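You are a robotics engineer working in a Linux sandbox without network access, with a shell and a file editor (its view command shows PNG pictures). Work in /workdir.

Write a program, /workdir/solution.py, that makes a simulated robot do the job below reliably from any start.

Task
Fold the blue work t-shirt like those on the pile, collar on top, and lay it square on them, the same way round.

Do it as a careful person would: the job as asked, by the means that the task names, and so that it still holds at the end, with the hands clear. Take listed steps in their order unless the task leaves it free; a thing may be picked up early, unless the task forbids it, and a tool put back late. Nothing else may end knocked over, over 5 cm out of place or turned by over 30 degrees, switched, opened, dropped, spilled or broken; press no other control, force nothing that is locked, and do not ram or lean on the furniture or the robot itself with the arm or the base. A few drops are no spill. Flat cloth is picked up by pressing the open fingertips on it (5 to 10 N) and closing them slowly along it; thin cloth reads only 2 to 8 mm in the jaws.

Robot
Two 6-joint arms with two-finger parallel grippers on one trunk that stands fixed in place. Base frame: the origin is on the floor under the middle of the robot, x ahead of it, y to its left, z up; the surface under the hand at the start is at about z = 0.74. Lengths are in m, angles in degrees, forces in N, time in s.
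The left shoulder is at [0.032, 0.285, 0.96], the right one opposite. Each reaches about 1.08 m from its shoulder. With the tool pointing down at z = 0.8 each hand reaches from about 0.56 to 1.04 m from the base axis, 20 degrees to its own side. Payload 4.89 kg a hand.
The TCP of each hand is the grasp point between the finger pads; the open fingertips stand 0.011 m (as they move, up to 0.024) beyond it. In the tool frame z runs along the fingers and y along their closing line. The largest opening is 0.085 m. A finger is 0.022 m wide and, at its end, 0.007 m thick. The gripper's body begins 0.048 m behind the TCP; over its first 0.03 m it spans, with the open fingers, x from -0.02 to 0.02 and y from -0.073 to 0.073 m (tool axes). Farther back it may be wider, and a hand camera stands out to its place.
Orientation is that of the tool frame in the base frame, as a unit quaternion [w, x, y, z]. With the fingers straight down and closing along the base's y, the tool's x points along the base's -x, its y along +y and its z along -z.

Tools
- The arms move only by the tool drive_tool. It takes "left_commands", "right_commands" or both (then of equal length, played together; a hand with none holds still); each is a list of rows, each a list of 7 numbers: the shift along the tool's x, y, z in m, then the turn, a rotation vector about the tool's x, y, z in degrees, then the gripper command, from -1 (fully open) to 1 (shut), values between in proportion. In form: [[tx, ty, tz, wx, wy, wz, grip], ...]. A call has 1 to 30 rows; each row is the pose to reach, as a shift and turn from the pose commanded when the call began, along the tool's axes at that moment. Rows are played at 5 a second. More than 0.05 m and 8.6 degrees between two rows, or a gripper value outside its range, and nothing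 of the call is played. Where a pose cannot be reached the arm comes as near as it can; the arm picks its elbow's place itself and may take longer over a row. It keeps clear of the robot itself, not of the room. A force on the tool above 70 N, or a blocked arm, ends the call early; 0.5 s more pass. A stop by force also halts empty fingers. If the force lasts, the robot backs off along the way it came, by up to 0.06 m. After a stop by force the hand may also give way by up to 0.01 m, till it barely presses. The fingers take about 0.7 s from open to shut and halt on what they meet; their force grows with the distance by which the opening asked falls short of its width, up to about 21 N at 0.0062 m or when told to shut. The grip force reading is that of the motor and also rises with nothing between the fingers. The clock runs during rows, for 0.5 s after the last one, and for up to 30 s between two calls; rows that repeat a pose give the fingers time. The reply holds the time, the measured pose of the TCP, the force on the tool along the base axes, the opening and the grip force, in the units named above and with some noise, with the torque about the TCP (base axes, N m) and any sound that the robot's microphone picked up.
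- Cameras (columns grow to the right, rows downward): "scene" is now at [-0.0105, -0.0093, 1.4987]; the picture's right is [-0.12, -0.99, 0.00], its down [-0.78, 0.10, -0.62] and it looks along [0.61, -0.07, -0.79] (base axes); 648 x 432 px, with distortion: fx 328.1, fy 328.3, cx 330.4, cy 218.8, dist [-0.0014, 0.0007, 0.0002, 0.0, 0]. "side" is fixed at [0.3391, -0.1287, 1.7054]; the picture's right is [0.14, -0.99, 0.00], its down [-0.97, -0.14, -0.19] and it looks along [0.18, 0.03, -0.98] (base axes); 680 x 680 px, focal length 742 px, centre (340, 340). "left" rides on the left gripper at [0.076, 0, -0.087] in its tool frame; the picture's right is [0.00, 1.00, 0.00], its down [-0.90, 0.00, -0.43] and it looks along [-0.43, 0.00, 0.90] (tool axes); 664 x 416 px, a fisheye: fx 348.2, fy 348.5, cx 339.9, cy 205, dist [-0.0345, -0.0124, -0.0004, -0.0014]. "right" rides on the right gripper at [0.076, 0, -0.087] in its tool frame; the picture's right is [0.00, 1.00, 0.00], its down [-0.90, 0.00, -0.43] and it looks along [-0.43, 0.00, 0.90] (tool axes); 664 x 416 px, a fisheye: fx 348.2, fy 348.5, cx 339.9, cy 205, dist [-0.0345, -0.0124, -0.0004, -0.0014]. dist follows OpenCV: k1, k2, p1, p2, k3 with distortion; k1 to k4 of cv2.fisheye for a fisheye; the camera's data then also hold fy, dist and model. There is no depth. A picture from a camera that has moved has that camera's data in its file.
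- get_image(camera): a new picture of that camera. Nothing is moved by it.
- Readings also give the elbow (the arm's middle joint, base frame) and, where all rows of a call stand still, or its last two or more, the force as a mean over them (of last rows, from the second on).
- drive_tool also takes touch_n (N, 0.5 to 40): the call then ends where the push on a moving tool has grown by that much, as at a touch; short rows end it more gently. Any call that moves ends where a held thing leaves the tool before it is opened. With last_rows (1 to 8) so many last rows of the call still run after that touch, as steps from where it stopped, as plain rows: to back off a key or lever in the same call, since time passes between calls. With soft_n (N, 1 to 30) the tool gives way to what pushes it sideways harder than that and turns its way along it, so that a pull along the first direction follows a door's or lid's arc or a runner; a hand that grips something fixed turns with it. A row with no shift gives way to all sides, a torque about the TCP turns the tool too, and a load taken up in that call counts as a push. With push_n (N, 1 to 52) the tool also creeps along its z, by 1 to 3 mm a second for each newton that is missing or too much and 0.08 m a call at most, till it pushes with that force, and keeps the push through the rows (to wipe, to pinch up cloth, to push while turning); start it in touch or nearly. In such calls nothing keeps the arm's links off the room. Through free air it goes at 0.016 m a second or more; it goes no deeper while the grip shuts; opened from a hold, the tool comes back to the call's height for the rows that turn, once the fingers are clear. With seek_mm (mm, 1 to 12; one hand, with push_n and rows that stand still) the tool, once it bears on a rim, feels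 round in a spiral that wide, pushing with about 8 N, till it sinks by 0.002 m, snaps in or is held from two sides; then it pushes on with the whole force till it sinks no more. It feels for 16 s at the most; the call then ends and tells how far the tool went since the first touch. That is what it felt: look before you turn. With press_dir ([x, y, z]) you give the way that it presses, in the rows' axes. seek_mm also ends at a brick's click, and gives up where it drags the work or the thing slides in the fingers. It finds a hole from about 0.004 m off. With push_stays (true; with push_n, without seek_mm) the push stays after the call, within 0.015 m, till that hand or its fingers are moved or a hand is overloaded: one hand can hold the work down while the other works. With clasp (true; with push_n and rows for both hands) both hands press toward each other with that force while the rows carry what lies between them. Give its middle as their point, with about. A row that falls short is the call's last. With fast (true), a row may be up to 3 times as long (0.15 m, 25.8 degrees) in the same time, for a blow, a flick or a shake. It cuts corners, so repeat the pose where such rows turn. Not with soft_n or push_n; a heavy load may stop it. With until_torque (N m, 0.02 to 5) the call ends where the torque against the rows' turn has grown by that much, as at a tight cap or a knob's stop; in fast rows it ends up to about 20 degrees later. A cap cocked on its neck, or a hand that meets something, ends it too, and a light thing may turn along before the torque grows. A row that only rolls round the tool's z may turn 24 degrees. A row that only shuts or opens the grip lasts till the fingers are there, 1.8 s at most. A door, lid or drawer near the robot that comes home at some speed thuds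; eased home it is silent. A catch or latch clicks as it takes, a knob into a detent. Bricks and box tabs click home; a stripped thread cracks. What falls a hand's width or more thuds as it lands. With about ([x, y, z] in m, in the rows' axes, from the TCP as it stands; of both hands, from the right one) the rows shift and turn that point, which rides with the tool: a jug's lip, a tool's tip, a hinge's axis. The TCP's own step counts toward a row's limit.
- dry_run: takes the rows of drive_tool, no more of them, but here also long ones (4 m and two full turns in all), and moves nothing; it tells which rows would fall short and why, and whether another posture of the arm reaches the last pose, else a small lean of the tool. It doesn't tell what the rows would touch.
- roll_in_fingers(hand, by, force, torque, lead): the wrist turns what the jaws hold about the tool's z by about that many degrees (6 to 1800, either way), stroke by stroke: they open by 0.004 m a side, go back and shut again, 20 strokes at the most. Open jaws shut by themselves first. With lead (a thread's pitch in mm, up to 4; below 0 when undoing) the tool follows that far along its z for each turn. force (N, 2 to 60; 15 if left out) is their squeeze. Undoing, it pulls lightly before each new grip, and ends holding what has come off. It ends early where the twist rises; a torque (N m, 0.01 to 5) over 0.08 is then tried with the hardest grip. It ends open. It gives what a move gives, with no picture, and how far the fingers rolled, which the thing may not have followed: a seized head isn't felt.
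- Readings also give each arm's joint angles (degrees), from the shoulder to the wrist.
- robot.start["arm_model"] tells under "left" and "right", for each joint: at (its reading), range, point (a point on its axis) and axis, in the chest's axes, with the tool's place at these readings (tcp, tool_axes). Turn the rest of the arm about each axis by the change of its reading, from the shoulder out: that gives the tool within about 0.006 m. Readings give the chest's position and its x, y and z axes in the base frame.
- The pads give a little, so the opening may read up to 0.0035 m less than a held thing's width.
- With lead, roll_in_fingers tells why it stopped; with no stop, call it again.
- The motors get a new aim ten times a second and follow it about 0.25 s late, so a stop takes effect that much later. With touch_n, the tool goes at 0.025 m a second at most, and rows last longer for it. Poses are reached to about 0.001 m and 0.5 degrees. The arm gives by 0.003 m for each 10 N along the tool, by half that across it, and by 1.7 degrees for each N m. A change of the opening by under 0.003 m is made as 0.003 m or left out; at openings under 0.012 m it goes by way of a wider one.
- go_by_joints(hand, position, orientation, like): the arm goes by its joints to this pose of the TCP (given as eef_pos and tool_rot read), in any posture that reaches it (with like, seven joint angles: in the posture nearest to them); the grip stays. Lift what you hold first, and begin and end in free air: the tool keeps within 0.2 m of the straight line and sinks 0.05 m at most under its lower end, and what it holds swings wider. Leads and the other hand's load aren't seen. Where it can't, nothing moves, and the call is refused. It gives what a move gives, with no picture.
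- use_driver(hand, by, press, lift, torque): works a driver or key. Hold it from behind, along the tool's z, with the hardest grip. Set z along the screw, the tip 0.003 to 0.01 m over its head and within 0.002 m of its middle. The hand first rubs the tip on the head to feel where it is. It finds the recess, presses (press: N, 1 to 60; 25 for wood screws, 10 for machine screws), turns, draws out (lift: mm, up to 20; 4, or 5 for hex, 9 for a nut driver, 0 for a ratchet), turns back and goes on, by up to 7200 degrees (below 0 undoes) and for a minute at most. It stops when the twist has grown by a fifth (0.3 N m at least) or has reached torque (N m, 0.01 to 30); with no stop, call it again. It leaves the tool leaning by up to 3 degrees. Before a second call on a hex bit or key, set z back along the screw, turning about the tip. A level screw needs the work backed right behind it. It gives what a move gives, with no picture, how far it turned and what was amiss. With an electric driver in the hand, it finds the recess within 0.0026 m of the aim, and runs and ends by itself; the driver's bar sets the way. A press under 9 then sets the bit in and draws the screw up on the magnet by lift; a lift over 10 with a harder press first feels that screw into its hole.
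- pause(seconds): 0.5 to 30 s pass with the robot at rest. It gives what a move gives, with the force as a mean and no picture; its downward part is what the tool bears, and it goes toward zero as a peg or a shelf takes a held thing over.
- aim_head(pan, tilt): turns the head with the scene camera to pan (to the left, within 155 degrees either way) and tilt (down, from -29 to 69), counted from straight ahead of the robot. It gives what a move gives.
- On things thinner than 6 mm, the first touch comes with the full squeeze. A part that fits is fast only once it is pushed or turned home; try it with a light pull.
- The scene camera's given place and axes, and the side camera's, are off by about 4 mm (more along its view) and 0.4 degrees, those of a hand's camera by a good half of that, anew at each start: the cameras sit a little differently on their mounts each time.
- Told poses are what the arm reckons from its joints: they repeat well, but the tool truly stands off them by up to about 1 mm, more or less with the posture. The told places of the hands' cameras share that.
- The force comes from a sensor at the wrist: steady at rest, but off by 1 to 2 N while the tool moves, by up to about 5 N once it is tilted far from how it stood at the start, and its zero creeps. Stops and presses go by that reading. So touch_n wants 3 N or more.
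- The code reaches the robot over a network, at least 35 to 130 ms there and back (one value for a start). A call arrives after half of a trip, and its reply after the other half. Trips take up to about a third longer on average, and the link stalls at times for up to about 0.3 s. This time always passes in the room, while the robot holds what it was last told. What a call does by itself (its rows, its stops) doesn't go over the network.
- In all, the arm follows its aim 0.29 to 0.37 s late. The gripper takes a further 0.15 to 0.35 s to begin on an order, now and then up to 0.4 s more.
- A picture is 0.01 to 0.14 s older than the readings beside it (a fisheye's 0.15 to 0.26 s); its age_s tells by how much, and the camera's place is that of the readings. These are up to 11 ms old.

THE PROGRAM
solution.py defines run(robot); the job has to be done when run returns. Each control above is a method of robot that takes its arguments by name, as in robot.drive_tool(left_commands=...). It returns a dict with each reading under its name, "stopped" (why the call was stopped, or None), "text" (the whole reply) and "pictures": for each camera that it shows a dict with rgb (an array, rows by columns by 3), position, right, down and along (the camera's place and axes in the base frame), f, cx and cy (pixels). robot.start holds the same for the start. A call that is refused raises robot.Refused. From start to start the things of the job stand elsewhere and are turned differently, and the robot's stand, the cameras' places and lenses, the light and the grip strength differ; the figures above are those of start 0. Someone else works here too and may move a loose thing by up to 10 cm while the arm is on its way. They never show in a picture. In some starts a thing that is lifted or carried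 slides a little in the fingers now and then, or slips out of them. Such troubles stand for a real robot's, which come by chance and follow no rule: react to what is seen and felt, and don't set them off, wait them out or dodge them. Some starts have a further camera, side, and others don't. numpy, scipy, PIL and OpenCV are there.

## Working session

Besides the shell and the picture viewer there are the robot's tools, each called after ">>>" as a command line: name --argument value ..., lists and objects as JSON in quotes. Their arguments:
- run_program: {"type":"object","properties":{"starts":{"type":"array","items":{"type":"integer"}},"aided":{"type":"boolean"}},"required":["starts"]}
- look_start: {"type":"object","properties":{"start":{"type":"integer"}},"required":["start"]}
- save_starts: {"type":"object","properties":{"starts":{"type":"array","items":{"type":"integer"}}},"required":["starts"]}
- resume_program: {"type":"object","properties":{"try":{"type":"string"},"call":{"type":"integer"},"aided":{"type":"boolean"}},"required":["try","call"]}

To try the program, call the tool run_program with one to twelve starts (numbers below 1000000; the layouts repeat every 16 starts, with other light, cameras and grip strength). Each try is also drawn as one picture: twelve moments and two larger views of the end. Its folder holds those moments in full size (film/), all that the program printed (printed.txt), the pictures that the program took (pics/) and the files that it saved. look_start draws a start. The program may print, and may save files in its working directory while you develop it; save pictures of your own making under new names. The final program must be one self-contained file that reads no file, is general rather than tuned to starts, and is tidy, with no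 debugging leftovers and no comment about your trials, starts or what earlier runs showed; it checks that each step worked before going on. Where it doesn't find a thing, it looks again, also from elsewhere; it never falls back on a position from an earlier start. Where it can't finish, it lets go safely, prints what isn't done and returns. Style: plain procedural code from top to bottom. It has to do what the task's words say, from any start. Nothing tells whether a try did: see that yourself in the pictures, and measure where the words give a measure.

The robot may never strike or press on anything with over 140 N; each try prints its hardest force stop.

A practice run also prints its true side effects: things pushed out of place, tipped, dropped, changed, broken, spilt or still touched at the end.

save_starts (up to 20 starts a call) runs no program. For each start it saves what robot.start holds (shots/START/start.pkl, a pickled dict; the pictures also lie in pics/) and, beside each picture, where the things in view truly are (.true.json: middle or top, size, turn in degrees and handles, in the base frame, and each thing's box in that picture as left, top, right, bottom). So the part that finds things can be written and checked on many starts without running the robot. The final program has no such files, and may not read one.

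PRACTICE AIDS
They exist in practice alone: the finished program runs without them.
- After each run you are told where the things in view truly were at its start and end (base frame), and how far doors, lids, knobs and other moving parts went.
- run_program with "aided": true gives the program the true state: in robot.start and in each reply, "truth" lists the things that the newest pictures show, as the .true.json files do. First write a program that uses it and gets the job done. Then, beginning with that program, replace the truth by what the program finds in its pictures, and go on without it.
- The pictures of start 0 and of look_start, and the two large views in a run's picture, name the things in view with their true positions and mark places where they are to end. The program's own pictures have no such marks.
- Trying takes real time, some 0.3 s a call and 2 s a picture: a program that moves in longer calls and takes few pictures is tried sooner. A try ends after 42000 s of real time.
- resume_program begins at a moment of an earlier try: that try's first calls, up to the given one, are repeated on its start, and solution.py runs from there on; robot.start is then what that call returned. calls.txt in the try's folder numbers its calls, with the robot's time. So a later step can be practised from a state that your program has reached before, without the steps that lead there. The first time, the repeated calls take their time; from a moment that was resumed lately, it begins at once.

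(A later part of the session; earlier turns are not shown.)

```bash
cd /workdir && sed -n 1,520p solution.py
```

```text
"""Fold the loose t-shirt and lay it on the pile.

The hands pass the shirt from hold to hold till it lies flat with its print down, fold in its sides, fold the hem
up to the shoulders and let the packet down on the pile with the collar on top. A pile that only one hand can
reach is pushed nearer for that and put back afterwards. A result that is not neat is taken up and done again.
"""
from itertools import islice, product

import cv2
import numpy as np
from numpy.linalg import norm
from scipy import ndimage
from scipy.spatial.transform import Rotation

HANDS = ("left", "right")
OTHER = {"left": "right", "right": "left"}
OUT = {"left": 1.0, "right": -1.0}
UP = np.array([0.0, 0.0, 1.0])
TIME_LIMIT = 1700

# The robot: the arms' links and feet, the head, and how far up the fingers cloth is held.
UPPER, FORE, OFFSET, WRIST, TOOL = 0.425, 0.392, 0.127, 0.1, 0.242
FOOT = {"left": np.array([0.06, 0.42, 0.96]), "right": np.array([0.06, -0.42, 0.96])}
HEAD = np.array([-0.03, 0.0, 1.48])
BITE = 0.011
LEFT_HAND_LEAST_Y = -0.25

# The bench, and the cells into which pictures of it are drawn.
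TABLE = 0.74
CELL = 0.003
GRID = np.stack(np.meshgrid(np.arange(0.1, 1.6, CELL), np.arange(-1.4, 1.3, CELL), indexing="ij"), -1)

# Half of the flat shirt's outline from the middle of the neck to the middle of the hem: across, down from the top.
PATTERN = np.array([(0, 0.018), (0.025, 0.016), (0.05, 0.01), (0.072, 0), (0.21, 0.064), (0.372, 0.155), (0.3, 0.277),
                    (0.24, 0.262), (0.238, 0.675), (0, 0.675)])
HALF_BODY, LENGTH = PATTERN[-2]
SLEEVE_TIP = PATTERN[5]
COLLAR_DEPTH = 0.105

# A folded shirt, and by how much a neat one may differ from it.
FOLDED_WIDTH, FOLDED_LENGTH = 0.286, 0.372
PILE_TOP = TABLE + 0.04
NEAT = 0.025

# The sides are folded in somewhat farther than on the pile, since they widen again while the shirt hangs.
# They widen most at the shoulders, which the left hand folds.
STRIP = 0.264
STRIP_AT = {"left": STRIP - 0.014, "right": STRIP + 0.006}
SIDE_FOLD = STRIP / 2 + 0.002
HEM_BELOW_TOP = 0.03
FOLD_GRIP = STRIP / 2 - 0.036

# The search radius of a target that may as well be an edge as a corner.
ANY_TIP = 0.1

# The robot, its latest readings and what has been found out so far.
S = {}


class Trouble(Exception):
    """A step did not work."""


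# ---------------------------------------------------------------- geometry

def unit(v):
    v = np.asarray(v, float)
    return v / (norm(v) + 1e-12)


def heading(deg):
    return np.array([np.cos(np.radians(deg)), np.sin(np.radians(deg))])


def bearing(v):
    return float(np.degrees(np.arctan2(v[1], v[0])))


def wrap(deg, period=360.0):
    return (deg + period / 2) % period - period / 2


def leftward(v):
    return np.array([-v[1], v[0]])


def at(xy, z):
    return np.array([xy[0], xy[1], z])


def level(xy, z):
    return np.concatenate([xy, np.full(xy.shape[:-1] + (1,), z)], -1)


def turned(axis, deg):
    return Rotation.from_rotvec(unit(axis) * np.radians(deg)).as_matrix()


def placed(points, fit):
    """Points (across, along) on the bench for a fit: x and y of their origin and the bearing of along.

    A shirt's fit runs from the middle of its top to the hem, the pile's from its middle to the collar."""
    points, along = np.asarray(points, float), heading(fit[2])
    return np.asarray(fit[:2]) + points[..., :1] * leftward(along) + points[..., 1:] * along


def placed_row(first, last, fit, count=12):
    return placed(np.linspace(first, last, count), fit)


def along_line(corners, spacing):
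    """Evenly spaced points on a chain of straight lines."""
    lengths = np.concatenate([[0], np.cumsum(norm(np.diff(corners, axis=0), axis=1))])
    s = np.linspace(0, lengths[-1], int(lengths[-1] / spacing) + 1)
    return np.stack([np.interp(s, lengths, corners[:, k]) for k in (0, 1)], -1)


def crossing(first, second):
    """Where two lines (point, direction) meet."""
    return first[0] + first[1] * np.linalg.solve(np.column_stack([first[1], -second[1]]), second[0] - first[0])[0]


def farthest(points, way, depth=0.012):
    """The tip of a patch of points in a direction."""
    along = points @ way
    return points[(along > along.max() - depth) & (norm(points - points[along.argmax()], axis=1) < 0.04)].mean(0)


def box_of(points):
    """Middle, long axis, length and width of the smallest rectangle round some points."""
    middle, size, angle = cv2.minAreaRect(np.asarray(points, np.float32))
    return np.array(middle, float), heading(angle + (90 if size[0] < size[1] else 0)), max(size), min(size)


# ---------------------------------------------------------------- the arms

def down(yaw=0.0, tilt=0.0):
    """Tool pointing down, jaws closing across the heading yaw, fingers tilted toward that heading."""
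    return turned(UP, yaw) @ turned([0, -1, 0], tilt) @ np.diag([-1.0, 1.0, -1.0])


def yaw_of(R):
    return bearing(R[:, 1]) - 90


def fingertip(width):
    """How far the fingertips stand beyond the TCP at this opening."""
    return np.sqrt(0.0572 ** 2 - (width / 2 - 0.0049) ** 2) - 0.0326


def posture(hand, p, R):
    """Joint places of an arm for a tool pose; span is the distance from shoulder to wrist."""
    wrist = np.asarray(p) - TOOL * R[:, 2]
    d = wrist - FOOT[hand]
    pan = np.arctan2(d[1], d[0]) + OUT[hand] * np.arcsin(OFFSET / max(np.hypot(d[0], d[1]), OFFSET))
    ahead = np.array([np.cos(pan), np.sin(pan), 0.0])
    across = np.cross(UP, ahead)
    link = unit(np.cross(R[:, 2], across))
    cuff = wrist - WRIST * link
    r, h = (cuff - FOOT[hand]) @ ahead, cuff[2] - FOOT[hand][2]
    span = np.hypot(r, h)
    rise = np.arctan2(h, r) + np.arccos(np.clip((UPPER ** 2 + span ** 2 - FORE ** 2) / (2 * UPPER * span), -1, 1))
    roll = np.degrees(np.arctan2(-R[:, 0] @ np.cross(link, R[:, 2]), -R[:, 0] @ link))
    return {"span": span, "roll": roll, "wrist": wrist, "cuff": cuff, "inward": -OUT[hand] * across,
            "elbow": FOOT[hand] + UPPER * (np.cos(rise) * ahead + np.sin(rise) * UP)}


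def limbs(hand, p, R, width):
    """The arm as capsules (end, end, radius): four of the fingers, three of the hand, then on to the foot."""
    a = posture(hand, p, R)
    side, foot, elbow, cuff = a["inward"], FOOT[hand], a["elbow"], a["cuff"]
    half, z = width / 2, R[:, 2]
    parts = []
    for y in (R[:, 1], -R[:, 1]):
        parts += [(p + y * (half + 0.004) + z * (fingertip(width) - 0.006), p + y * (half + 0.008) - z * 0.02, 0.015),
                  (p + y * (half + 0.015) - z * 0.03, p + y * (half / 2 + 0.03) - z * 0.08, 0.024)]
    return parts + [(p - z * 0.07, p - z * 0.1, 0.035), (p - z * 0.095, p - z * 0.095 + R[:, 0] * 0.08, 0.026),
                    (a["wrist"] - z * 0.02, p - z * 0.09, 0.052), (cuff, a["wrist"], 0.06),
                    (cuff - side * OFFSET, cuff + side * 0.02, 0.058), (elbow, cuff - side * OFFSET, 0.058),
                    (elbow + side * 0.16, elbow, 0.075), (foot + side * 0.138, elbow + side * 0.131, 0.066),
                    (foot, foot + side * 0.17, 0.075), (foot - UP * 0.15, foot, 0.08)]


def beads(parts):
    """Capsules as rows of spheres: x, y, z, radius."""
    return np.array([[*(a + (b - a) * s), r] for a, b, r in parts
                     for s in np.linspace(0, 1, int(norm(b - a) / (0.6 * r)) + 2)])


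def gap(a, b):
    """The least room between two sets of spheres."""
    return float((norm(a[:, None, :3] - b[None, :, :3], axis=-1) - a[:, None, 3] - b[None, :, 3]).min())


def reaches(hand, p, R, floor=TABLE):
    """Whether an arm can take a pose with its hand above the floor and its links clear of pile, walls and trunk."""
    a = posture(hand, p, R)
    if not (0.175 <= a["span"] <= 0.803 and abs(a["roll"]) < 168):
        return False
    back, right = S["bench"].get("back", np.inf), S["bench"].get("right", -np.inf)
    for k, (*ends, radius) in enumerate(limbs(hand, p, R, 0.045)[4:10]):
        lowest = floor + 0.006 if k < 3 else PILE_TOP + 0.02
        if any(min(z - lowest, back - 0.02 - x, y - right, np.hypot(x, y) - 0.08) < radius for x, y, z in ends):
            return False
    return True


def leaned(hand, p, R, limit=90):
    """R leaned away from the arm's foot just as far as it takes to reach p; None where p is out of reach."""
    axis = np.cross(at(np.asarray(p) - FOOT[hand], 0), UP)
    for angle in sorted(range(-30, limit + 1, 2), key=abs):
        if reaches(hand, p, turned(axis, angle) @ R):
            return turned(axis, angle) @ R
    return None


def spot(hand, p, yaw=0.0):
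    """A pose at p with the tool as upright as the arm's reach allows, drawn in where p is too far."""
    p = np.asarray(p, float)
    for _ in range(60):
        R = leaned(hand, p, down(yaw))
        if R is not None:
            return p, R
        p = p + 0.01 * unit(FOOT[hand] + [0.45, 0, 0] - p)
    raise Trouble("a place is out of reach")


def park(hand):
    """A pose beside the work from which the arm hides little of the bench."""
    return (*spot(hand, [0.42, 0.62 if hand == "left" else -0.4, 1.05]), 0.045)


def best_pair(options, width, before):
    """Of each hand's options (cost, place, turn) the cheapest two that keep the arms apart, or None.

    They also have to keep apart at the poses that the function before gives for them."""
    arms = {}
    pairs = product(*([(h, k) for k in range(len(options[h]))] for h in HANDS))
    for pair in sorted(pairs, key=lambda keys: sum(options[h][k][0] for h, k in keys)):
        for h, k in pair:
            if (h, k) not in arms:
                _, p, R = options[h][k]
                arms[h, k] = [beads(limbs(h, *one, width)) for one in ((p, R), before(h, p, R))]
        if all(gap(a, b) > 0.02 for a, b in zip(arms[pair[0]], arms[pair[1]])):
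            return {h: options[h][k][1:] for h, k in pair}
    return None


# ---------------------------------------------------------------- readings

def take(reply):
    """Keep the readings of a reply."""
    if "left_eef_pos" in reply:
        S["now"] = reply
    return reply


def time_left():
    return TIME_LIMIT - S["now"]["time_s"]


def pose(hand):
    w, x, y, z = S["now"][hand + "_tool_rot"]
    return np.array(S["now"][hand + "_eef_pos"], float), Rotation.from_quat([x, y, z, w]).as_matrix()


def fingertips(hand):
    p, R = pose(hand)
    return p + R[:, 2] * fingertip(0.0)


def held_point(hand):
    """Where the fingertips would be if the tool stood upright about the cloth between the pads."""
    return fingertips(hand) - BITE * (pose(hand)[1][:, 2] + UP)


def in_hand():
    """Where the hands hold the cloth over the bench, and how the tools are turned."""
    return {h: held_point(h)[:2] for h in HANDS}, {h: pose(h)[1] for h in HANDS}


def opening(hand):
    return S["now"][hand + "_grip_width"]


def holds(hand):
    return S["jaw"][hand] == 0 and opening(hand) > 0.0012


def both_hold():
    return all(holds(h) for h in HANDS)


def tension():
    """The force with which the cloth draws the hands toward each other."""
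    return (S["now"]["right_wrist_force"][1] - S["now"]["left_wrist_force"][1]) / 2


# ---------------------------------------------------------------- motion

def commands(hand, path):
    """Rows (place, turn, opening) as the robot takes them: from the tool's present pose."""
    p0, R0 = pose(hand)
    found, last = [], np.zeros(3)
    for p, R, width in path:
        spin = Rotation.from_matrix(R0.T @ R).as_rotvec(degrees=True)
        last = spin - 360 * unit(spin) if norm(spin - last) > 180 else spin
        found.append([float(v) for v in (*R0.T @ (p - p0), *last, np.clip(1 - 2 * width / 0.085, -1, 1))])
    return found


def play(paths, **options):
    """Play rows (place, turn, opening) for one or both hands; returns why it stopped, if it did."""
    for first in range(0, len(next(iter(paths.values()))), 30):
        parts = {h: path[first:first + 30] for h, path in paths.items()}
        reply = take(S["robot"].drive_tool(**{h + "_commands": commands(h, parts[h]) for h in parts}, **options))
        S["jaw"].update({h: part[-1][2] for h, part in parts.items()})
        if reply["stopped"]:
            return reply["stopped"]
        if any(norm(pose(h)[0] - part[-1][0]) > 0.015 for h, part in parts.items()):
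            return "fell short"
    return None


def spin_between(hand, p0, R0, p, R):
    """The turn from one pose to another, the long way round where the short one passes the wrist's stop."""
    spin = Rotation.from_matrix(R0.T @ R).as_rotvec()
    first, middle, last = (posture(hand, p0 + (p - p0) * s, R0 @ Rotation.from_rotvec(spin * s).as_matrix())["roll"]
                           for s in (0, 0.5, 1))
    return spin - 2 * np.pi * unit(spin) if abs(middle - (first + last) / 2) > 130 else spin


def rows(ways, step):
    """Rows from the present poses through waypoints (place, turn[, opening]), the hands in step."""
    last = {h: pose(h) for h in ways}
    width = dict(S["jaw"])
    paths = {h: [] for h in ways}
    for k in range(len(next(iter(ways.values())))):
        legs, count = {}, 1
        for h, way in ways.items():
            (p0, R0), (p, R) = last[h], way[k][:2]
            width[h] = way[k][2] if len(way[k]) > 2 else width[h]
            spin = spin_between(h, p0, R0, p, R)
            count = max(count, int(np.ceil(max(norm(p - p0) / step, np.degrees(norm(spin)) / max(7.8, 170 * step)))))
            legs[h], last[h] = (p0, R0, p, spin), (p, R)
        for h, (p0, R0, p, spin) in legs.items():
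            paths[h] += [(p0 + (p - p0) * s, R0 @ Rotation.from_rotvec(spin * s).as_matrix(), width[h])
                         for s in np.arange(1, count + 1) / count]
    return paths


def move(ways, step=0.045, rest=0, **options):
    """Go through waypoints in rows of this length and wait there for some rows; returns why it stopped, if it did."""
    paths = {h: path + path[-1:] * rest for h, path in rows(ways, step).items()}
    why = play(paths, **options, **({"fast": True} if step > 0.046 else {}))
    if why and (why == "fell short" or "left the tool" in why):
        why = play(rows({h: way[-1:] for h, way in ways.items()}, min(step, 0.045)), **options)
    return why


def room_along(ways):
    """The least room between the arms on the way through waypoints for both hands."""
    paths = rows(ways, 0.05)
    return min(gap(beads(limbs("left", *a)), beads(limbs("right", *b))) for a, b in zip(paths["left"], paths["right"]))


def risen(hand, height):
    """The pose of a hand that is drawn back along its fingers till it is so high above the bench."""
    p, R = pose(hand)
    high = p + R[:, 2] * max(TABLE + height - p[2], 0) / min(R[2, 2], -0.5)
    turn = leaned(hand, high, R)
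    return high, R if turn is None else turn


def travel(goals, clear=0.12, rest=1):
    """Raise open hands clear of the cloth and take them to their goals (place, turn, opening), the arms apart."""
    options = {}
    for h in HANDS:
        firsts = risen(h, clear), risen(h, clear - 0.04)
        if h in goals:
            options[h] = [[first, via, goals[h]] for first in firsts for via in (goals[h], first, park(h))]
        else:
            options[h] = [[pose(h)] * 3] + [[first, park(h), park(h)] for first in firsts if not holds(h)]
    best, most = None, -np.inf
    for ks in sorted(product(*(range(len(options[h])) for h in HANDS)), key=sum):
        ways = {h: options[h][k][:3 if any(ks) else 2] for h, k in zip(HANDS, ks)}
        room = room_along(ways)
        if room > most + 0.002:
            best, most = {h: ways[h] for h, k in zip(HANDS, ks) if k or h in goals}, room
        if most > 0.015:
            break
    if most < min(0.002, room_along({h: [pose(h)] for h in HANDS}) - 0.002):
        raise Trouble("the arms are in each other's way")
    return move(best, step=0.08, rest=rest)


def set_jaws(hands, width):
    play({h: [(*pose(h), width)] for h in hands})


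def let_go(hands):
    if any(S["jaw"][h] < 0.02 for h in hands):
        set_jaws(hands, 0.045)


def withdraw(hands):
    """Open, rise clear of the cloth and go aside."""
    let_go(hands)
    travel({h: park(h) for h in hands}, 0.16, 0)


def carrying(tips, turns, toward, wish=0, floor=TABLE, banks=60, last=None):
    """Poses that bring both shut hands' held points to these places, coming from the last ones, or None.

    The tools keep these turns but for a lean toward a direction, as near the wish as reach and room allow.
    A lean to the side twists the cloth in the jaws; it comes last, and goes no farther than banks."""
    def halfway(h, p, R):
        return ((p + last[h][0]) / 2, Rotation.from_matrix([R, last[h][1]]).mean().as_matrix()) if last else (p, R)

    def gets_there(h, p, R):
        if R[2, 2] > -0.3 or not reaches(h, p, R, floor):
            return False
        way = [posture(h, *one) for one in (last[h] if last else (p, R), halfway(h, p, R), (p, R))]
        return way[1]["span"] < 0.81 and np.ptp([a["roll"] for a in way]) < 150

    toward, options = at(toward, 0), {}
    for h in HANDS:
        if norm(tips[h] - FOOT[h]) > 1.14:
            return None
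        leans = []
        for lean, bank in product(range(-60, 71, 10), range(-banks, banks + 1, 10)):
            R = turned(np.cross(UP, toward), lean) @ turned(toward, bank) @ turns[h]
            change = np.degrees(np.arccos(min(R[:, 2] @ last[h][1][:, 2], 1))) if last else 0
            p = tips[h] + BITE * UP - R[:, 2] * (fingertip(0.0) - BITE)
            leans.append((abs(lean - wish) + bank ** 2 / 2 + change / 2, p, R))
        options[h] = list(islice((o for o in sorted(leans, key=lambda o: o[0]) if gets_there(h, *o[1:])), 40))
    return best_pair(options, 0.03, halfway)


def route(start, stations):
    """Both hands' poses from the start's through stations that are given as for carrying; None if there is no way."""
    poses = [start]
    for station in stations:
        poses.append(carrying(*station, last=poses[-1]))
        if poses[-1] is None:
            return None
    return {h: [both[h] for both in poses[1:]] for h in HANDS}


def carry(stations, step=0.045, rest=0):
    """Take both hands through these stations; they have to get there and still hold the cloth."""
    ways = route({h: pose(h) for h in HANDS}, stations)
    if ways is None:
        raise Trouble("a place is out of reach")
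    if move(ways, step, rest) or not both_hold():
        raise Trouble("the cloth was lost on the way")


# ---------------------------------------------------------------- pictures

def project(pic, points):
    """The columns and rows at which a picture shows points of the room, and whether it does."""
    d = (points - np.asarray(pic["position"])).astype(np.float32)
    x, y, z = (d @ np.asarray(pic[k], np.float32) for k in ("right", "down", "along"))
    k = pic.get("dist")
    if pic.get("model") == "fisheye":
        r = np.hypot(x, y) + 1e-9
        t = np.arctan2(r, z)
        s = t * np.polyval([k[3], k[2], k[1], k[0], 1], t * t) / r
        u, v, ok = x * s, y * s, t < 0.98
    else:
        u, v = x / np.maximum(z, 0.02), y / np.maximum(z, 0.02)
        r2 = u * u + v * v
        ok = (z > 0.02) & (r2 < 4)
        if k is not None:
            s = np.polyval([k[4], k[1], k[0], 1], r2)
            u, v = (u * s + 2 * k[2] * u * v + k[3] * (r2 + 2 * u * u),
                    v * s + k[2] * (r2 + 2 * v * v) + 2 * k[3] * u * v)
    u, v = u * pic["f"] + pic["cx"], v * pic.get("fy", pic["f"]) + pic["cy"]
    height, width = pic["rgb"].shape[:2]
    return u, v, ok & (u >= 1) & (v >= 1) & (u <= width - 2) & (v <= height - 2)


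def rays(pic, u, v):
    """The directions in which pixels look."""
    x, y = (u - pic["cx"]) / pic["f"], (v - pic["cy"]) / pic.get("fy", pic["f"])
    z = np.ones_like(x)
    if pic.get("model") == "fisheye":
        k, t = pic["dist"], np.linspace(0, 1.4, 200)
        r = np.hypot(x, y) + 1e-9
        t = np.interp(r, t * np.polyval([k[3], k[2], k[1], k[0], 1], t * t), t)
        x, y, z = x / r * np.sin(t), y / r * np.sin(t), np.cos(t)
    d = np.stack([x, y, z], -1) @ np.array([pic["right"], pic["down"], pic["along"]])
    return d / norm(d, axis=-1, keepdims=True)


def behind_arms(pic, camera):
    """The pixels that show the robot's own arms."""
    height, width = pic["rgb"].shape[:2]
    d = rays(pic, *np.meshgrid(np.arange(1.5, width, 4), np.arange(1.5, height, 4))).astype(np.float32)
    hit = np.zeros(d.shape[:2], bool)
    for hand in HANDS:
        parts = limbs(hand, *pose(hand), opening(hand))
        for bead in beads(parts[:5] if hand == camera else parts):
            c = (bead[:3] - pic["position"]).astype(np.float32)
            hit |= d @ c > np.sqrt(max(c @ c - bead[3] ** 2, 0))
    return cv2.resize(hit.astype(np.uint8), (width, height), interpolation=cv2.INTER_NEAREST)


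def picture(camera, reply=None):
    """A picture with its blue cloth and the arms marked, and its tones: lightness, green over red, blue over green."""
    reply = reply or take(S["robot"].get_image(camera=camera))
    pic = dict(reply["pictures"][camera])
    tone = np.log(cv2.GaussianBlur(pic["rgb"].astype(np.float32), (0, 0), 0.9) + 4)
    blue, green = tone[..., 2] - tone[..., 1], tone[..., 1] - tone[..., 0]
    cloth = ((blue - 0.6 * green > 0.08) & (blue > 0.11)).astype(np.uint8)
    cloth = cv2.morphologyEx(cloth, cv2.MORPH_OPEN, np.ones((3, 3), np.uint8))
    pic["cloth"] = ndimage.binary_fill_holes(cloth).astype(np.uint8)
    pic["arms"] = behind_arms(pic, camera)
    pic["tone"] = np.stack([tone[..., 1], green, blue], -1)
```

```bash
cd /workdir && sed -n 520,1040p solution.py
```

```text
    pic["tone"] = np.stack([tone[..., 1], green, blue], -1)
    return pic


def head_picture(point):
    """A picture by the head as it looks at a point."""
    d = np.asarray(point, float) - HEAD
    pan, tilt = bearing(d), float(np.clip(np.degrees(np.arctan2(-d[2], np.hypot(d[0], d[1]))), -25, 68))
    if S["gaze"] is None or norm(S["gaze"] - [pan, tilt]) > 4:
        take(S["robot"].aim_head(pan=pan, tilt=tilt))
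        S["gaze"] = np.array([pan, tilt])
    return picture("scene")


def lookup(pic, points):
    """For a sheet of points in the room: where the picture shows cloth, where it shows anything, and the tones."""
    u, v, ok = project(pic, points)
    u, v = u.astype(np.float32), v.astype(np.float32)
    seen = ok & (cv2.remap(pic["arms"] * 255, u, v, cv2.INTER_LINEAR) == 0)
    cloth = seen & (cv2.remap(pic["cloth"] * 255, u, v, cv2.INTER_LINEAR) > 127)
    return cloth, seen, cv2.remap(pic["tone"], u, v, cv2.INTER_LINEAR)


def blobs(mask, least):
    """The filled patches of a mask with at least so many cells, largest first."""
    labels, count = ndimage.label(ndimage.binary_fill_holes(mask))
    sizes = np.bincount(labels.ravel(), minlength=count + 1)
    return [labels == k for k in np.argsort(-sizes) if k and sizes[k] >= least]


def grown(mask, cells):
    return cv2.dilate(mask.astype(np.uint8), cv2.getStructuringElement(cv2.MORPH_ELLIPSE, (2 * cells + 1,) * 2)) > 0


def cell_of(xy):
    cell = np.round((np.asarray(xy)[:2] - GRID[0, 0]) / CELL).astype(int)
    return tuple(np.clip(cell, 0, np.array(GRID.shape[:2]) - 1))


def print_on(cloth, seen, tone):
    """The cells of the light print within a patch of cloth."""
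    inner = ~grown(~cloth, 3) & seen
    return inner & (tone[..., 0] > np.median(tone[..., 0][cloth]) + 0.55)


def outline(patch):
    """Evenly spaced points round a patch of cells."""
    contours = cv2.findContours(patch.astype(np.uint8), cv2.RETR_EXTERNAL, cv2.CHAIN_APPROX_NONE)[0]
    contour = max(contours, key=len)[:, 0]
    points = ndimage.gaussian_filter1d(GRID[contour[:, 1], contour[:, 0]], 1.0, axis=0, mode="wrap")
    return along_line(np.concatenate([points, points[:1]]), 0.004)[:-1]


def bends(edge):
    """The angle by which an outline turns at each point, positive at outer corners."""
    before, after = edge - np.roll(edge, 5, 0), np.roll(edge, -5, 0) - edge
    return np.degrees(np.arctan2(before[:, 0] * after[:, 1] - before[:, 1] * after[:, 0], (before * after).sum(1)))


def edge_scan(pic, starts, way, z=TABLE + 0.004, reach=0.2):
    """Where lines from these points along way leave the cloth; lines that the picture does not settle are dropped."""
    steps = np.arange(0, reach + 0.03, 0.001)
    cloth, seen, _ = lookup(pic, level(starts[:, None] + steps[:, None] * way, z))
    bare = ndimage.minimum_filter1d(~cloth, 31, axis=1, origin=-15)
    bare &= ndimage.minimum_filter1d(seen, 11, axis=1, origin=-5)
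    ends = bare.argmax(1)
    good = bare.any(1) & (ends > 3) & cloth[np.arange(len(starts)), ends - 2]
    return (starts + steps[ends, None] * way)[good]


def edge_line(points, way):
    """A straight line through most of these points, running along way: (point, direction)."""
    if len(points) < 4:
        raise Trouble("an edge of the cloth is not in sight")
    s, d = points @ way, points @ leftward(way)
    i, j = np.triu_indices(len(s), len(s) // 3)
    slope = np.median((d[j] - d[i]) / (s[j] - s[i]))
    return way * s.mean() + leftward(way) * np.median(d - slope * (s - s.mean())), unit(way + slope * leftward(way))


# ---------------------------------------------------------------- the bench and what is on it

def bench_edges(pic, seed):
    """Keep the first long, straight colour edges in each direction from a point on the bench."""
    cloth, seen, tone = lookup(pic, level(GRID, TABLE))
    tone = cv2.GaussianBlur(tone * np.float32([1, 4, 2]), (0, 0), 1)
    tone[grown(cloth | ~seen, 7)] = np.nan
    i, j = cell_of(seed)
    bands = tone[:, max(j - 100, 0):j + 100], tone[max(i - 50, 0):i + 130].transpose(1, 0, 2)
    for name, axis, way in (("front", 0, -1), ("back", 0, 1), ("right", 1, -1), ("left", 1, 1)):
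        jumps = norm(bands[axis][6:] - bands[axis][:-6], axis=-1)
        strong = np.nan_to_num(jumps) > 0.22
        valid = np.isfinite(jumps).sum(1)
        edge = (valid > 30) & (strong.sum(1) > np.maximum(0.6 * valid, 0 if name == "left" else 50))
        order = np.arange((i, j)[axis], len(jumps)) if way > 0 else np.arange((i, j)[axis] - 6, -1, -1)
        blind = np.cumsum(valid[order] <= 30) * CELL
        found = order[edge[order] & (blind < 0.03)]
        if len(found):
            value = GRID[0, 0, axis] + (found[0] + 3 + 2 * way) * CELL
            S["bench"][name] = (min if way > 0 else max)(value, S["bench"].get(name, value))


def pile_fit(patch, views):
    """The pile's fit; the yellow of the print lies toward the collar from the white."""
    def print_seen(view):
        return print_on(patch, *view[1:]).sum() if (view[1] & patch).sum() > 0.7 * patch.sum() else 0

    middle, axis = box_of(GRID[patch])[:2]
    _, seen, tone = max(views, key=print_seen)
    light = print_on(patch, seen, tone)
    if light.sum() < 20:
        return None
    blue = tone[..., 2][light]
    lead = -np.mean((blue - blue.mean()) * (GRID[light] @ axis))
    return np.array([*middle, bearing(axis * np.sign(lead))])


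def survey():
    """Find the bench's edges, the pile and the loose shirt; returns the place of the shirt."""
    start = S["robot"].start
    pics = [picture(camera, start) for camera in ("scene", "left", "right") if camera in start["pictures"]]
    scenes = pics[:1]
    ways = {"left": [park("left")], "right": [(*spot("right", [0.5, -0.3, 1.2]), 0.045)]}
    for attempt in range(6):
        move(ways)
        scenes += [head_picture([0.7, y, TABLE]) for y in (0.4, -0.35)]
        pics += scenes[-2:] + [picture("right")]
        views = [lookup(pic, level(GRID, TABLE + 0.02)) for pic in pics]
        seen = np.any([v[1] for v in views], 0)
        cloth = seen & np.all([v[0] | ~v[1] for v in views], 0)
        found = blobs(cloth, 0.004 / CELL ** 2)
        whole = [b for b in found if (grown(b, 3) & ~seen).sum() < 60 and b.sum() * CELL ** 2 > 0.02]
        fill = [b.sum() * CELL ** 2 / np.prod(box_of(GRID[b])[2:]) for b in whole]
        if len(whole) >= 2 and max(fill) > 0.85:
            S["pile"] = pile_fit(whole.pop(int(np.argmax(fill))), views)
            heap = GRID[whole[0]].mean(0)
            for pic in scenes:
                bench_edges(pic, heap)
            if S["pile"] is not None and {"front", "back", "left"} <= set(S["bench"]):
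                return heap
        unseen = [grown(b, 3) & ~seen for b in found]
        unseen = [GRID[u].mean(0) for u in unseen if u.sum() >= 60]
        goal = unseen[0] if unseen else np.array([0.55, (-0.6, 0.0)[attempt % 2]])
        ways = {"right": [spot("right", at(goal + [0.05, 0], 1.15))],
                "left": [spot("left", [0.55, (0.3, 0.7)[attempt % 2], 1.1])]}
        if attempt == 2:
            pics = []
    raise Trouble("the shirt, the pile and the bench were not all found")


def left_end(pile):
    return placed([FOLDED_WIDTH / 2, 0], pile)[1] + FOLDED_LENGTH / 2 * abs(heading(pile[2])[1])


def work_y(span):
    """Where along the bench something so wide lies clear of the pile and best in reach of both hands."""
    return float(max(min(0.0, S["bench"]["left"] - 0.1 - span / 2), left_end(S["pile"]) + 0.04 + span / 2))


def work_x():
    """How far ahead both hands work best on a shirt with its sides folded in."""
    return max(S["bench"]["front"] + FOLDED_WIDTH / 2 + 0.025, 0.61)


def on_pile(xy):
    """The places on the bench that the pile covers or hides from the head."""
    d, axis = xy - S["pile"][:2], heading(S["pile"][2])
    along, across = np.abs(d @ axis - 0.03), np.abs(d @ leftward(axis) + 0.02)
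    return (along < FOLDED_LENGTH / 2 + 0.06) & (across < FOLDED_WIDTH / 2 + 0.05)


def on_bench(xy):
    """The places on the bench, or just beside it, where the loose shirt may show."""
    bench, x, y = S["bench"], xy[..., 0], xy[..., 1]
    return (x > bench["front"] - 0.1) & (x < bench["back"] + 0.2) & (y < bench["left"] + 0.05) & ~on_pile(xy)


def shirt_in(pic):
    """The shirt's patch on the bench (or None), the cells that the picture shows, and their tones."""
    cloth, seen, tone = lookup(pic, level(GRID, TABLE + 0.004))
    free = on_bench(GRID)
    found = blobs(cloth & free, 0.004 / CELL ** 2)
    return (found[0] if found else None), seen & free, tone


def see_shirt():
    """The shirt's patch on the bench as the head sees it, and the cells that it sees."""
    for aside in (0.0, 0.4, -0.4):
        shirt, seen, _ = shirt_in(head_picture(at(S["shirt"] + [0, aside], TABLE)))
        if shirt is not None:
            S["shirt"] = GRID[shirt].mean(0)
            return shirt, seen
    S["may be on pile"] = True
    raise Trouble("the shirt is not in sight")


# ---------------------------------------------------------------- taking hold of cloth

def touching(xy, R, width, up):
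    """The TCP's place when the lowest point of the fingertips is so far above the bench at xy."""
    return at(xy, TABLE + up + 0.011 * abs(R[2, 0])) - R[:, 2] * fingertip(width)


def toward_other(places):
    """For two hands at work close together, the way from each to the other; else nothing."""
    near = len(places) == 2 and norm(places["left"] - places["right"]) < 0.3
    return {h: unit(places[OTHER[h]] - places[h])[:2] if near else np.zeros(2) for h in places}


def grasps(hand, xy, yaw, leeway, either_way=True):
    """The options (cost, place, turn) to put both fingertips on the bench at xy, the jaws closing about across yaw."""
    pan, found = bearing(xy - FOOT[hand][:2]), []
    pan = pan + np.clip(wrap(yaw_of(pose(hand)[1]) - pan), -45, 45) if either_way else yaw
    for turn, tilt in product(range(-leeway, leeway + 1, 15), range(-40, 41, 10)):
        R = down(pan + wrap(yaw + turn - pan, 180), tilt)
        supported = xy[0] - 0.03 * abs(R[0, 1]) > S["bench"]["front"] + 0.005
        if supported and all(reaches(hand, touching(xy, R, 0.04, up), R) for up in (0, 0.12)):
            found.append((abs(turn) + 1.2 * abs(tilt), touching(xy, R, 0.04, 0.03), R))
    return found


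def grasp_goals(targets, leeway, way=None, yaw=None):
    """Places and turns of the tools for the targets (point, inward) at which the arms keep apart, or None."""
    least_x = S["bench"]["front"] + (0.018 if way is None else 0.037)
    places = {h: np.maximum(target[0], [least_x, -np.inf]) for h, target in targets.items()}
    options = {h: [(0, *pose(h))] for h in HANDS}
    for h, inner in toward_other(places).items():
        if way is None:
            options[h] = grasps(h, places[h] + 0.018 * inner, bearing(targets[h][1]), leeway)
        else:
            options[h] = grasps(h, places[h], bearing(way) + 90 if yaw is None else yaw, leeway, yaw is None)
    poses = best_pair(options, 0.045, lambda h, p, R: (p + 0.09 * UP * (h in targets), R))
    return poses and {h: (places[h], poses[h][1]) for h in targets}


def hover(goals, width):
    """Bring open hands above their goals (place, turn); returns why they stopped, if they did."""
    return travel({h: (touching(xy, R, width, 0.12), R, width) for h, (xy, R) in goals.items()})


def pinch(goals, width, inner, raised=0.0):
    """Press the open fingertips on the cloth and close them along it; a hand's finger on its inner side stays put."""
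    if move({h: [(touching(xy, R, width, up + raised), R, width) for up in (0.04, 0.008, 0.002, -0.001)]
             for h, (xy, R) in goals.items()}):
        return
    paths = {h: [] for h in goals}
    for s in (0.75, 0.5, 0.25, 0.0, 0.0) if any(inner[h].any() for h in goals) else (0.6, 0.0):
        for h, (xy, R) in goals.items():
            place = touching(xy + inner[h] * width * (1 - s) / 2, R, s * width, raised - 0.001 * (s > 0))
            paths[h].append((place, R, s * width))
    if play(paths):
        set_jaws(goals, 0.0)
    # Fingers that stick on the bench finish closing once they press less.
    eased = {h: [(pose(h)[0] + 0.002 * UP, pose(h)[1])] for h in goals if opening(h) > 0.011}
    if eased:
        move(eased, rest=2)


def close_look(hand, point, inward, radius):
    """Where the hand's camera finds a target that was seen from afar: (point, inward) or None."""
    pic = picture(hand)
    if radius:
        steps = np.arange(-0.12, 0.12, 0.0015)
        area = point + np.stack(np.meshgrid(steps, steps, indexing="ij"), -1)
        near = (norm(area - point, axis=-1) < radius + 0.02) & (area[..., 0] > S["bench"]["front"])
        found = blobs(lookup(pic, level(area, TABLE + 0.004))[0] & near, 150)
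        if found:
            points = area[found[0]]
            end = farthest(points, -inward, 0.004)
            if norm(end - point) < radius:
                return end, unit(points[norm(points - end, axis=1) < 0.035].mean(0) - end)
        if radius < ANY_TIP:
            return None
    ends = edge_scan(pic, placed_row([-0.012, 0.06], [0.012, 0.06], [*point, bearing(inward)], 7), -inward, reach=0.11)
    return (np.median(ends, 0), inward) if len(ends) > 2 else None


def take_hold(targets, leeway=90, width=0.04, inset=0.014, way=None, yaw=None, least=0.0, raised=0.0):
    """Pinch with each hand its target, at least so thick and so far above the bench; returns whether that worked.

    A target is a point of the outline, the direction into the cloth, and a search radius for a corner or 0 for an
    edge. The jaws close along the edge, or along a given way into the cloth, which makes the pinch a hinge."""
    for deeper in (0.0, 0.004, 0.008):
        goals = grasp_goals(targets, leeway, way, yaw)
        if not goals:
            return False
        let_go(targets)
        if hover(goals, max(width, 0.045)):
            return False
        found = {h: close_look(h, *target) for h, target in targets.items()}
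        if not all(found.values()):
            return False
        for h, (point, inward) in found.items():
            depth = inset + 0.004 * (targets[h][2] > 0) if way is None else inset / max(inward @ way, 0.7)
            found[h] = (point + inward * (depth + deeper), inward)
        goals = grasp_goals(found, leeway, way, yaw)
        if not goals:
            return False
        inner = toward_other({h: goals[h][0] for h in goals}) if way is None else dict.fromkeys(goals, way)
        pinch(goals, width, inner, raised)
        targets = {h: target for h, target in targets.items() if not holds(h) or opening(h) < least}
        if not targets:
            return True
    return False


def set_free(way, width, sweep, sink=0.0, floor=TABLE):
    """Let go of a hinge: the fingers behind stay put as they open, then all sweep the cloth's end flat and rise."""
    tips, turns = {h: fingertips(h) for h in HANDS}, in_hand()[1]
    for length in sweep * np.array([1, 0.85, 0.7, 0.5]):
        places = {h: tips[h] + at(way * (width / 2 + length), 0) for h in HANDS}
        ends = carrying(places, turns, way, floor=floor, last={h: pose(h) for h in HANDS})
        if ends:
            break
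    else:
        raise Trouble("there is no room to let go")

    def finger(h, R, opened, on, up):
        place = tips[h] + at(way * (opened / 2 + on), up + opened / 2 * abs(R[2, 1]))
        return place - R[:, 2] * fingertip(opened), R, opened

    move({h: [finger(h, turns[h], s * width, 0, 0) for s in (0.5, 1, 1)]
          + [finger(h, ends[h][1], width, length, up) for up in (-sink, 0.012, 0.05)] for h in HANDS}, step=0.015)


def look_along(fit, places):
    """Let go, and take the hands' pictures from above these places of the shirt, looking toward its collar."""
    let_go(places)
    travel({h: (*spot(h, at(placed(place, fit), TABLE + 0.27), fit[2] + 180), 0.085) for h, place in places.items()})
    return {h: picture(h) for h in places}


# ---------------------------------------------------------------- opening the shirt up

def hanging(hands):
    """How far the shirt hangs below the hands; None where they have lost it."""
    top = np.mean([pose(h)[0] for h in hands], 0)
    pic = head_picture(top - UP * 0.3)
    ys = [pose(h)[0][1] for h in hands]
    y, depth = np.meshgrid(np.arange(min(ys) - 0.13, max(ys) + 0.13, 0.004), np.arange(0, top[2] - TABLE + 0.05, 0.004))
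    sheet = np.stack([np.full_like(y, top[0]), y, top[2] - depth], -1)
    sight = sheet - pic["position"]
    behind = pic["position"] + sight * (TABLE - pic["position"][2]) / np.minimum(sight[..., 2:], -0.01)
    found = blobs(lookup(pic, sheet)[0] & ~on_pile(behind[..., :2]), 300)
    if not found or not all(holds(h) for h in hands):
        return None
    return float(depth[found[0]].max())


def see_heap():
    """The shirt's patch and the cells in sight, from a hand above it where one has a good view."""
    shirt, seen = see_shirt()
    above = at(S["shirt"] - [0.08, 0], TABLE + 0.3)
    for hand in ("right", "left"):
        R = leaned(hand, above, down(), 20)
        if R is not None:
            move({hand: [(above, R, 0.085)], OTHER[hand]: [park(OTHER[hand])]}, step=0.08, rest=1)
            close, in_sight, _ = shirt_in(picture(hand))
            if close is not None and (close & shirt).sum() > 0.6 * shirt.sum():
                return close, in_sight
            break
    return shirt, seen


def first_grip():
    """Take a pointed lobe of the heap that has not been tried; returns whether that worked."""
    shirt, seen = see_heap()
    edge = outline(shirt)
    bend, blind, middle = bends(edge), grown(~seen, 4), box_of(edge)[0]
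    tips = np.flatnonzero(bend >= ndimage.maximum_filter1d(bend, 11, mode="wrap"))
    for k in sorted(tips, key=lambda k: abs(wrap(bearing(edge[k] - middle) + 130)) + max(0, 60 - bend[k])):
        if blind[cell_of(edge[k])] or any(norm(edge[k] - p) < 0.03 for p in S["lobes"]):
            continue
        inward = leftward(unit(edge[(k + 6) % len(edge)] - edge[k - 6]))
        for hand in ("right", "left"):
            if grasps(hand, edge[k], bearing(inward), 90):
                if norm(pose(OTHER[hand])[0] - park(OTHER[hand])[0]) > 0.05:
                    withdraw([OTHER[hand]])
                S["lobes"].append(edge[k])
                return take_hold({hand: (edge[k], inward, 0.02 if bend[k] > 40 else 0)})
    S["lobes"] = []
    return False


def second_grip(hand):
    """Let the shirt hang from one hand, trail its lowest tip on the bench and take that with the other.

    Returns a length that the cloth between the hands has at least, or None."""
    free, side = OTHER[hand], OUT[hand]
    x, y = max(S["bench"]["front"] + 0.14, 0.55), min(work_y(0.6), 0.22) + 0.08 * (hand == "right")
    p = pose(hand)[0]
    let_go([free])
    move({hand: [spot(hand, at(p, max(p[2], 1.0)))] + [spot(hand, [x, y + 0.1 * side, z]) for z in (1.3, 1.56)],
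          free: [spot(free, at(pose(free)[0], 1.05)), park(free), park(free)]}, step=0.08, rest=2)
    depth = hanging([hand])
    if depth is None:
        return None
    S["shirt"], way = np.array([x, y]), [spot(hand, [x, y - 0.03 * side, TABLE + depth + 0.04])]
    inward = np.array([0, side])
    for aside, lower in ((0.3, 0.22), (0.36, 0.36)):
        move({hand: way + [spot(hand, [x, y + aside * side, TABLE + max(depth - lower, 0.15)])]}, step=0.06)
        way = []
        cloth = lookup(head_picture([x, y, TABLE]), level(GRID, TABLE + 0.004))[0]
        found = blobs(cloth & on_bench(GRID) & (np.abs(GRID[..., 0] - x) < 0.2), 0.002 / CELL ** 2)
        if found and take_hold({free: (farthest(GRID[np.any(found, 0)], -inward), inward, ANY_TIP)}):
            S["newer"] = free
            return min(depth - 0.08, norm(pose("left")[0] - pose("right")[0]) + 0.15)
        withdraw([free])
    return None


def lift_and_stretch(span, yaws, drop, known):
    """Raise both hands before the head, the right one lower by drop, and draw the cloth between them taut.

    Where its length is known, the force tells what little is missing; else the hands feel their way apart."""
    x, y = max(S["bench"]["front"] + 0.14, 0.5), min(work_y(span), 0.3)
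    height = max(1.1, *(pose(h)[0][2] for h in HANDS))
    ways, widest = {}, {}
    for h in HANDS:
        p, R = pose(h)
        goal = np.array([x, y + OUT[h] * span / 2, 1.4 + OUT[h] * drop / 2])
        end = spot(h, [x, y + OUT[h] * 0.42, goal[2]], yaws[h])
        lean = max((end[1], spot(h, goal, yaws[h])[1]), key=lambda turn: turn[2, 2])
        middle = spot(h, at(p + (goal - p) * [0.5, 0.7, 0], height), yaws[h] + wrap(yaw_of(R) - yaws[h]) / 2)
        ways[h], widest[h] = [middle, (goal, lean)], [(end[0], lean)]
    move(ways, step=0.07, rest=3 if known else 1)
    if both_hold() and not known:
        move(widest, step=0.02, touch_n=4.0)
    wider = 0.0
    while both_hold() and known and wider < 0.05 and tension() < 2.0:
        wider += min((2.8 - tension()) / 80, 0.026 - wider / 3)
        move({h: [(way[1][0] + [0, OUT[h] * wider / 2, 0], way[1][1])] for h, way in ways.items()}, step=0.01, rest=1)
    return both_hold()


def lay_start():
    """How far ahead a hanging shirt begins its way onto the bench."""
    return max(S["bench"]["front"] - 0.08, 0.27)


def farthest_reach(y, height, yaws):
    """How far ahead both hands can hold the cloth at these places along the bench."""
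    x = S["bench"]["back"] - 0.08
    while x > 0.6 and any(leaned(h, [x, y[h], TABLE + height], down(yaws[h]), 60) is None for h in HANDS):
        x -= 0.01
    return x


def lay_end(depth):
    """Lower the lower part of the hanging shirt on the bench and trail it some way, so that its end lies open."""
    span = pose("left")[0][1] - pose("right")[0][1] - 0.015
    middle = work_y(max(span + 0.06, 0.66))
    y = {h: middle + OUT[h] * span / 2 for h in HANDS}
    end = max(S["bench"]["front"] + 0.09, 0.42)
    far = min(farthest_reach(y, 0.25, dict.fromkeys(HANDS, 0.0)), end + depth - 0.05)
    height = float(np.clip(1.15 * depth - 0.92 * (far - end), 0.07, 0.4))
    stations = np.linspace([lay_start(), depth + 0.03], [far, height], 4)
    move({h: [spot(h, [x, y[h], TABLE + up]) for x, up in stations] for h in HANDS}, step=0.06)
    S["shirt"] = np.array([end + 0.15, middle])


def hem_corners(shirt, seen, depth):
    """The two corners of the laid shirt's near end, if that is straight and wide enough to be the hem.

    The side below the newer hold lies open; the other may be tucked under, which will do for the left one."""
    points = GRID[shirt]
    points = points[points[:, 0] < points[:, 0].min() + 0.17]
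    left, right = (farthest(points, heading(a), 0.004) for a in (135, -135))
    along, width = unit(right - left), norm(right - left)
    edge = (outline(shirt) - left) @ np.array([along, leftward(along)]).T
    edge = edge[(edge[:, 0] > 0.03) & (edge[:, 0] < width - 0.03) & (edge[:, 1] < 0.1)]
    if len(edge) < 10 or not 0.31 < width < 0.51 or depth < 0.46:
        return None
    rough = np.abs(edge[:, 1] - np.polyval(np.polyfit(*edge.T, 2), edge[:, 0])).max()
    if rough > 0.013 or np.abs(edge[:, 1]).max() > 0.056 or abs(along[0]) > 0.34:
        return None
    if width < 0.43 and grown(~seen, 4)[cell_of(left)]:
        return right - along * min(width + 0.09, 0.44), right
    return (left, right) if width > 0.43 or (S["newer"] == "right" and depth > 0.51) else None


def next_grip(shirt, hem):
    """Take the near end of the laid shirt: both corners where it is the hem, else its tip.

    Returns a length that the cloth between the hands has at least, or None."""
    tip = farthest(GRID[shirt], heading(180))
    choices = [{h: (tip, heading(0), ANY_TIP)} for h in (OTHER[S["newer"]], S["newer"])]
    if hem:
        choices.insert(0, {"left": (hem[0], heading(-45), ANY_TIP), "right": (hem[1], heading(45), 0.06)})
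    targets = next((c for c in choices if grasp_goals(c, 90)), None)
    if targets is None or not take_hold(targets):
        withdraw([h for h in HANDS if not holds(h)] or [S["newer"]])
        return None
    S["newer"] = next(iter(targets))
    line = pose("left")[0] - pose("right")[0]
    return np.hypot(line[1], abs(line[0]) + abs(line[2])) - (0.0 if len(targets) == 2 else 0.07)


def hem_to_side(shirt):
    """With the shirt laid collar first from its hem, move the left hand to the shoulder below the right."""
    edge = outline(shirt)
    peak = farthest(edge, heading(-168), 0.002)
    shoulder = edge[(np.abs(norm(edge - peak, axis=1) - 0.085) + (edge[:, 1] > peak[1])).argmin()]
    if shoulder[0] - peak[0] > 0.07 or not 0.07 < peak[1] - pose("right")[0][1] < 0.26:
        return False
    x = max(pose("right")[0][0] - 0.13, shoulder[0] + 0.27)
    move({h: [spot(h, [x, pose(h)[0][1] - 0.01 * OUT[h], TABLE + 0.08])] for h in HANDS}, step=0.06)
    let_go(["left"])
    move({"right": [spot("right", pose("right")[0] + [-0.02, -0.1, 0.03])],
          "left": [spot("left", pose("left")[0] + [-0.06, 0, 0.08])]}, step=0.06)
    return take_hold({"left": (shoulder, leftward(unit(shoulder - peak)), 0)}, 60)


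def find_side():
    """Pass the shirt from hold to hold till the right hand has a corner of the hem and the left its shoulder."""
    span = hem = None
    while time_left() > 0:
        if span is None or not both_hold():
            if not any(holds(h) for h in HANDS) and not first_grip():
                withdraw(HANDS)
                continue
```

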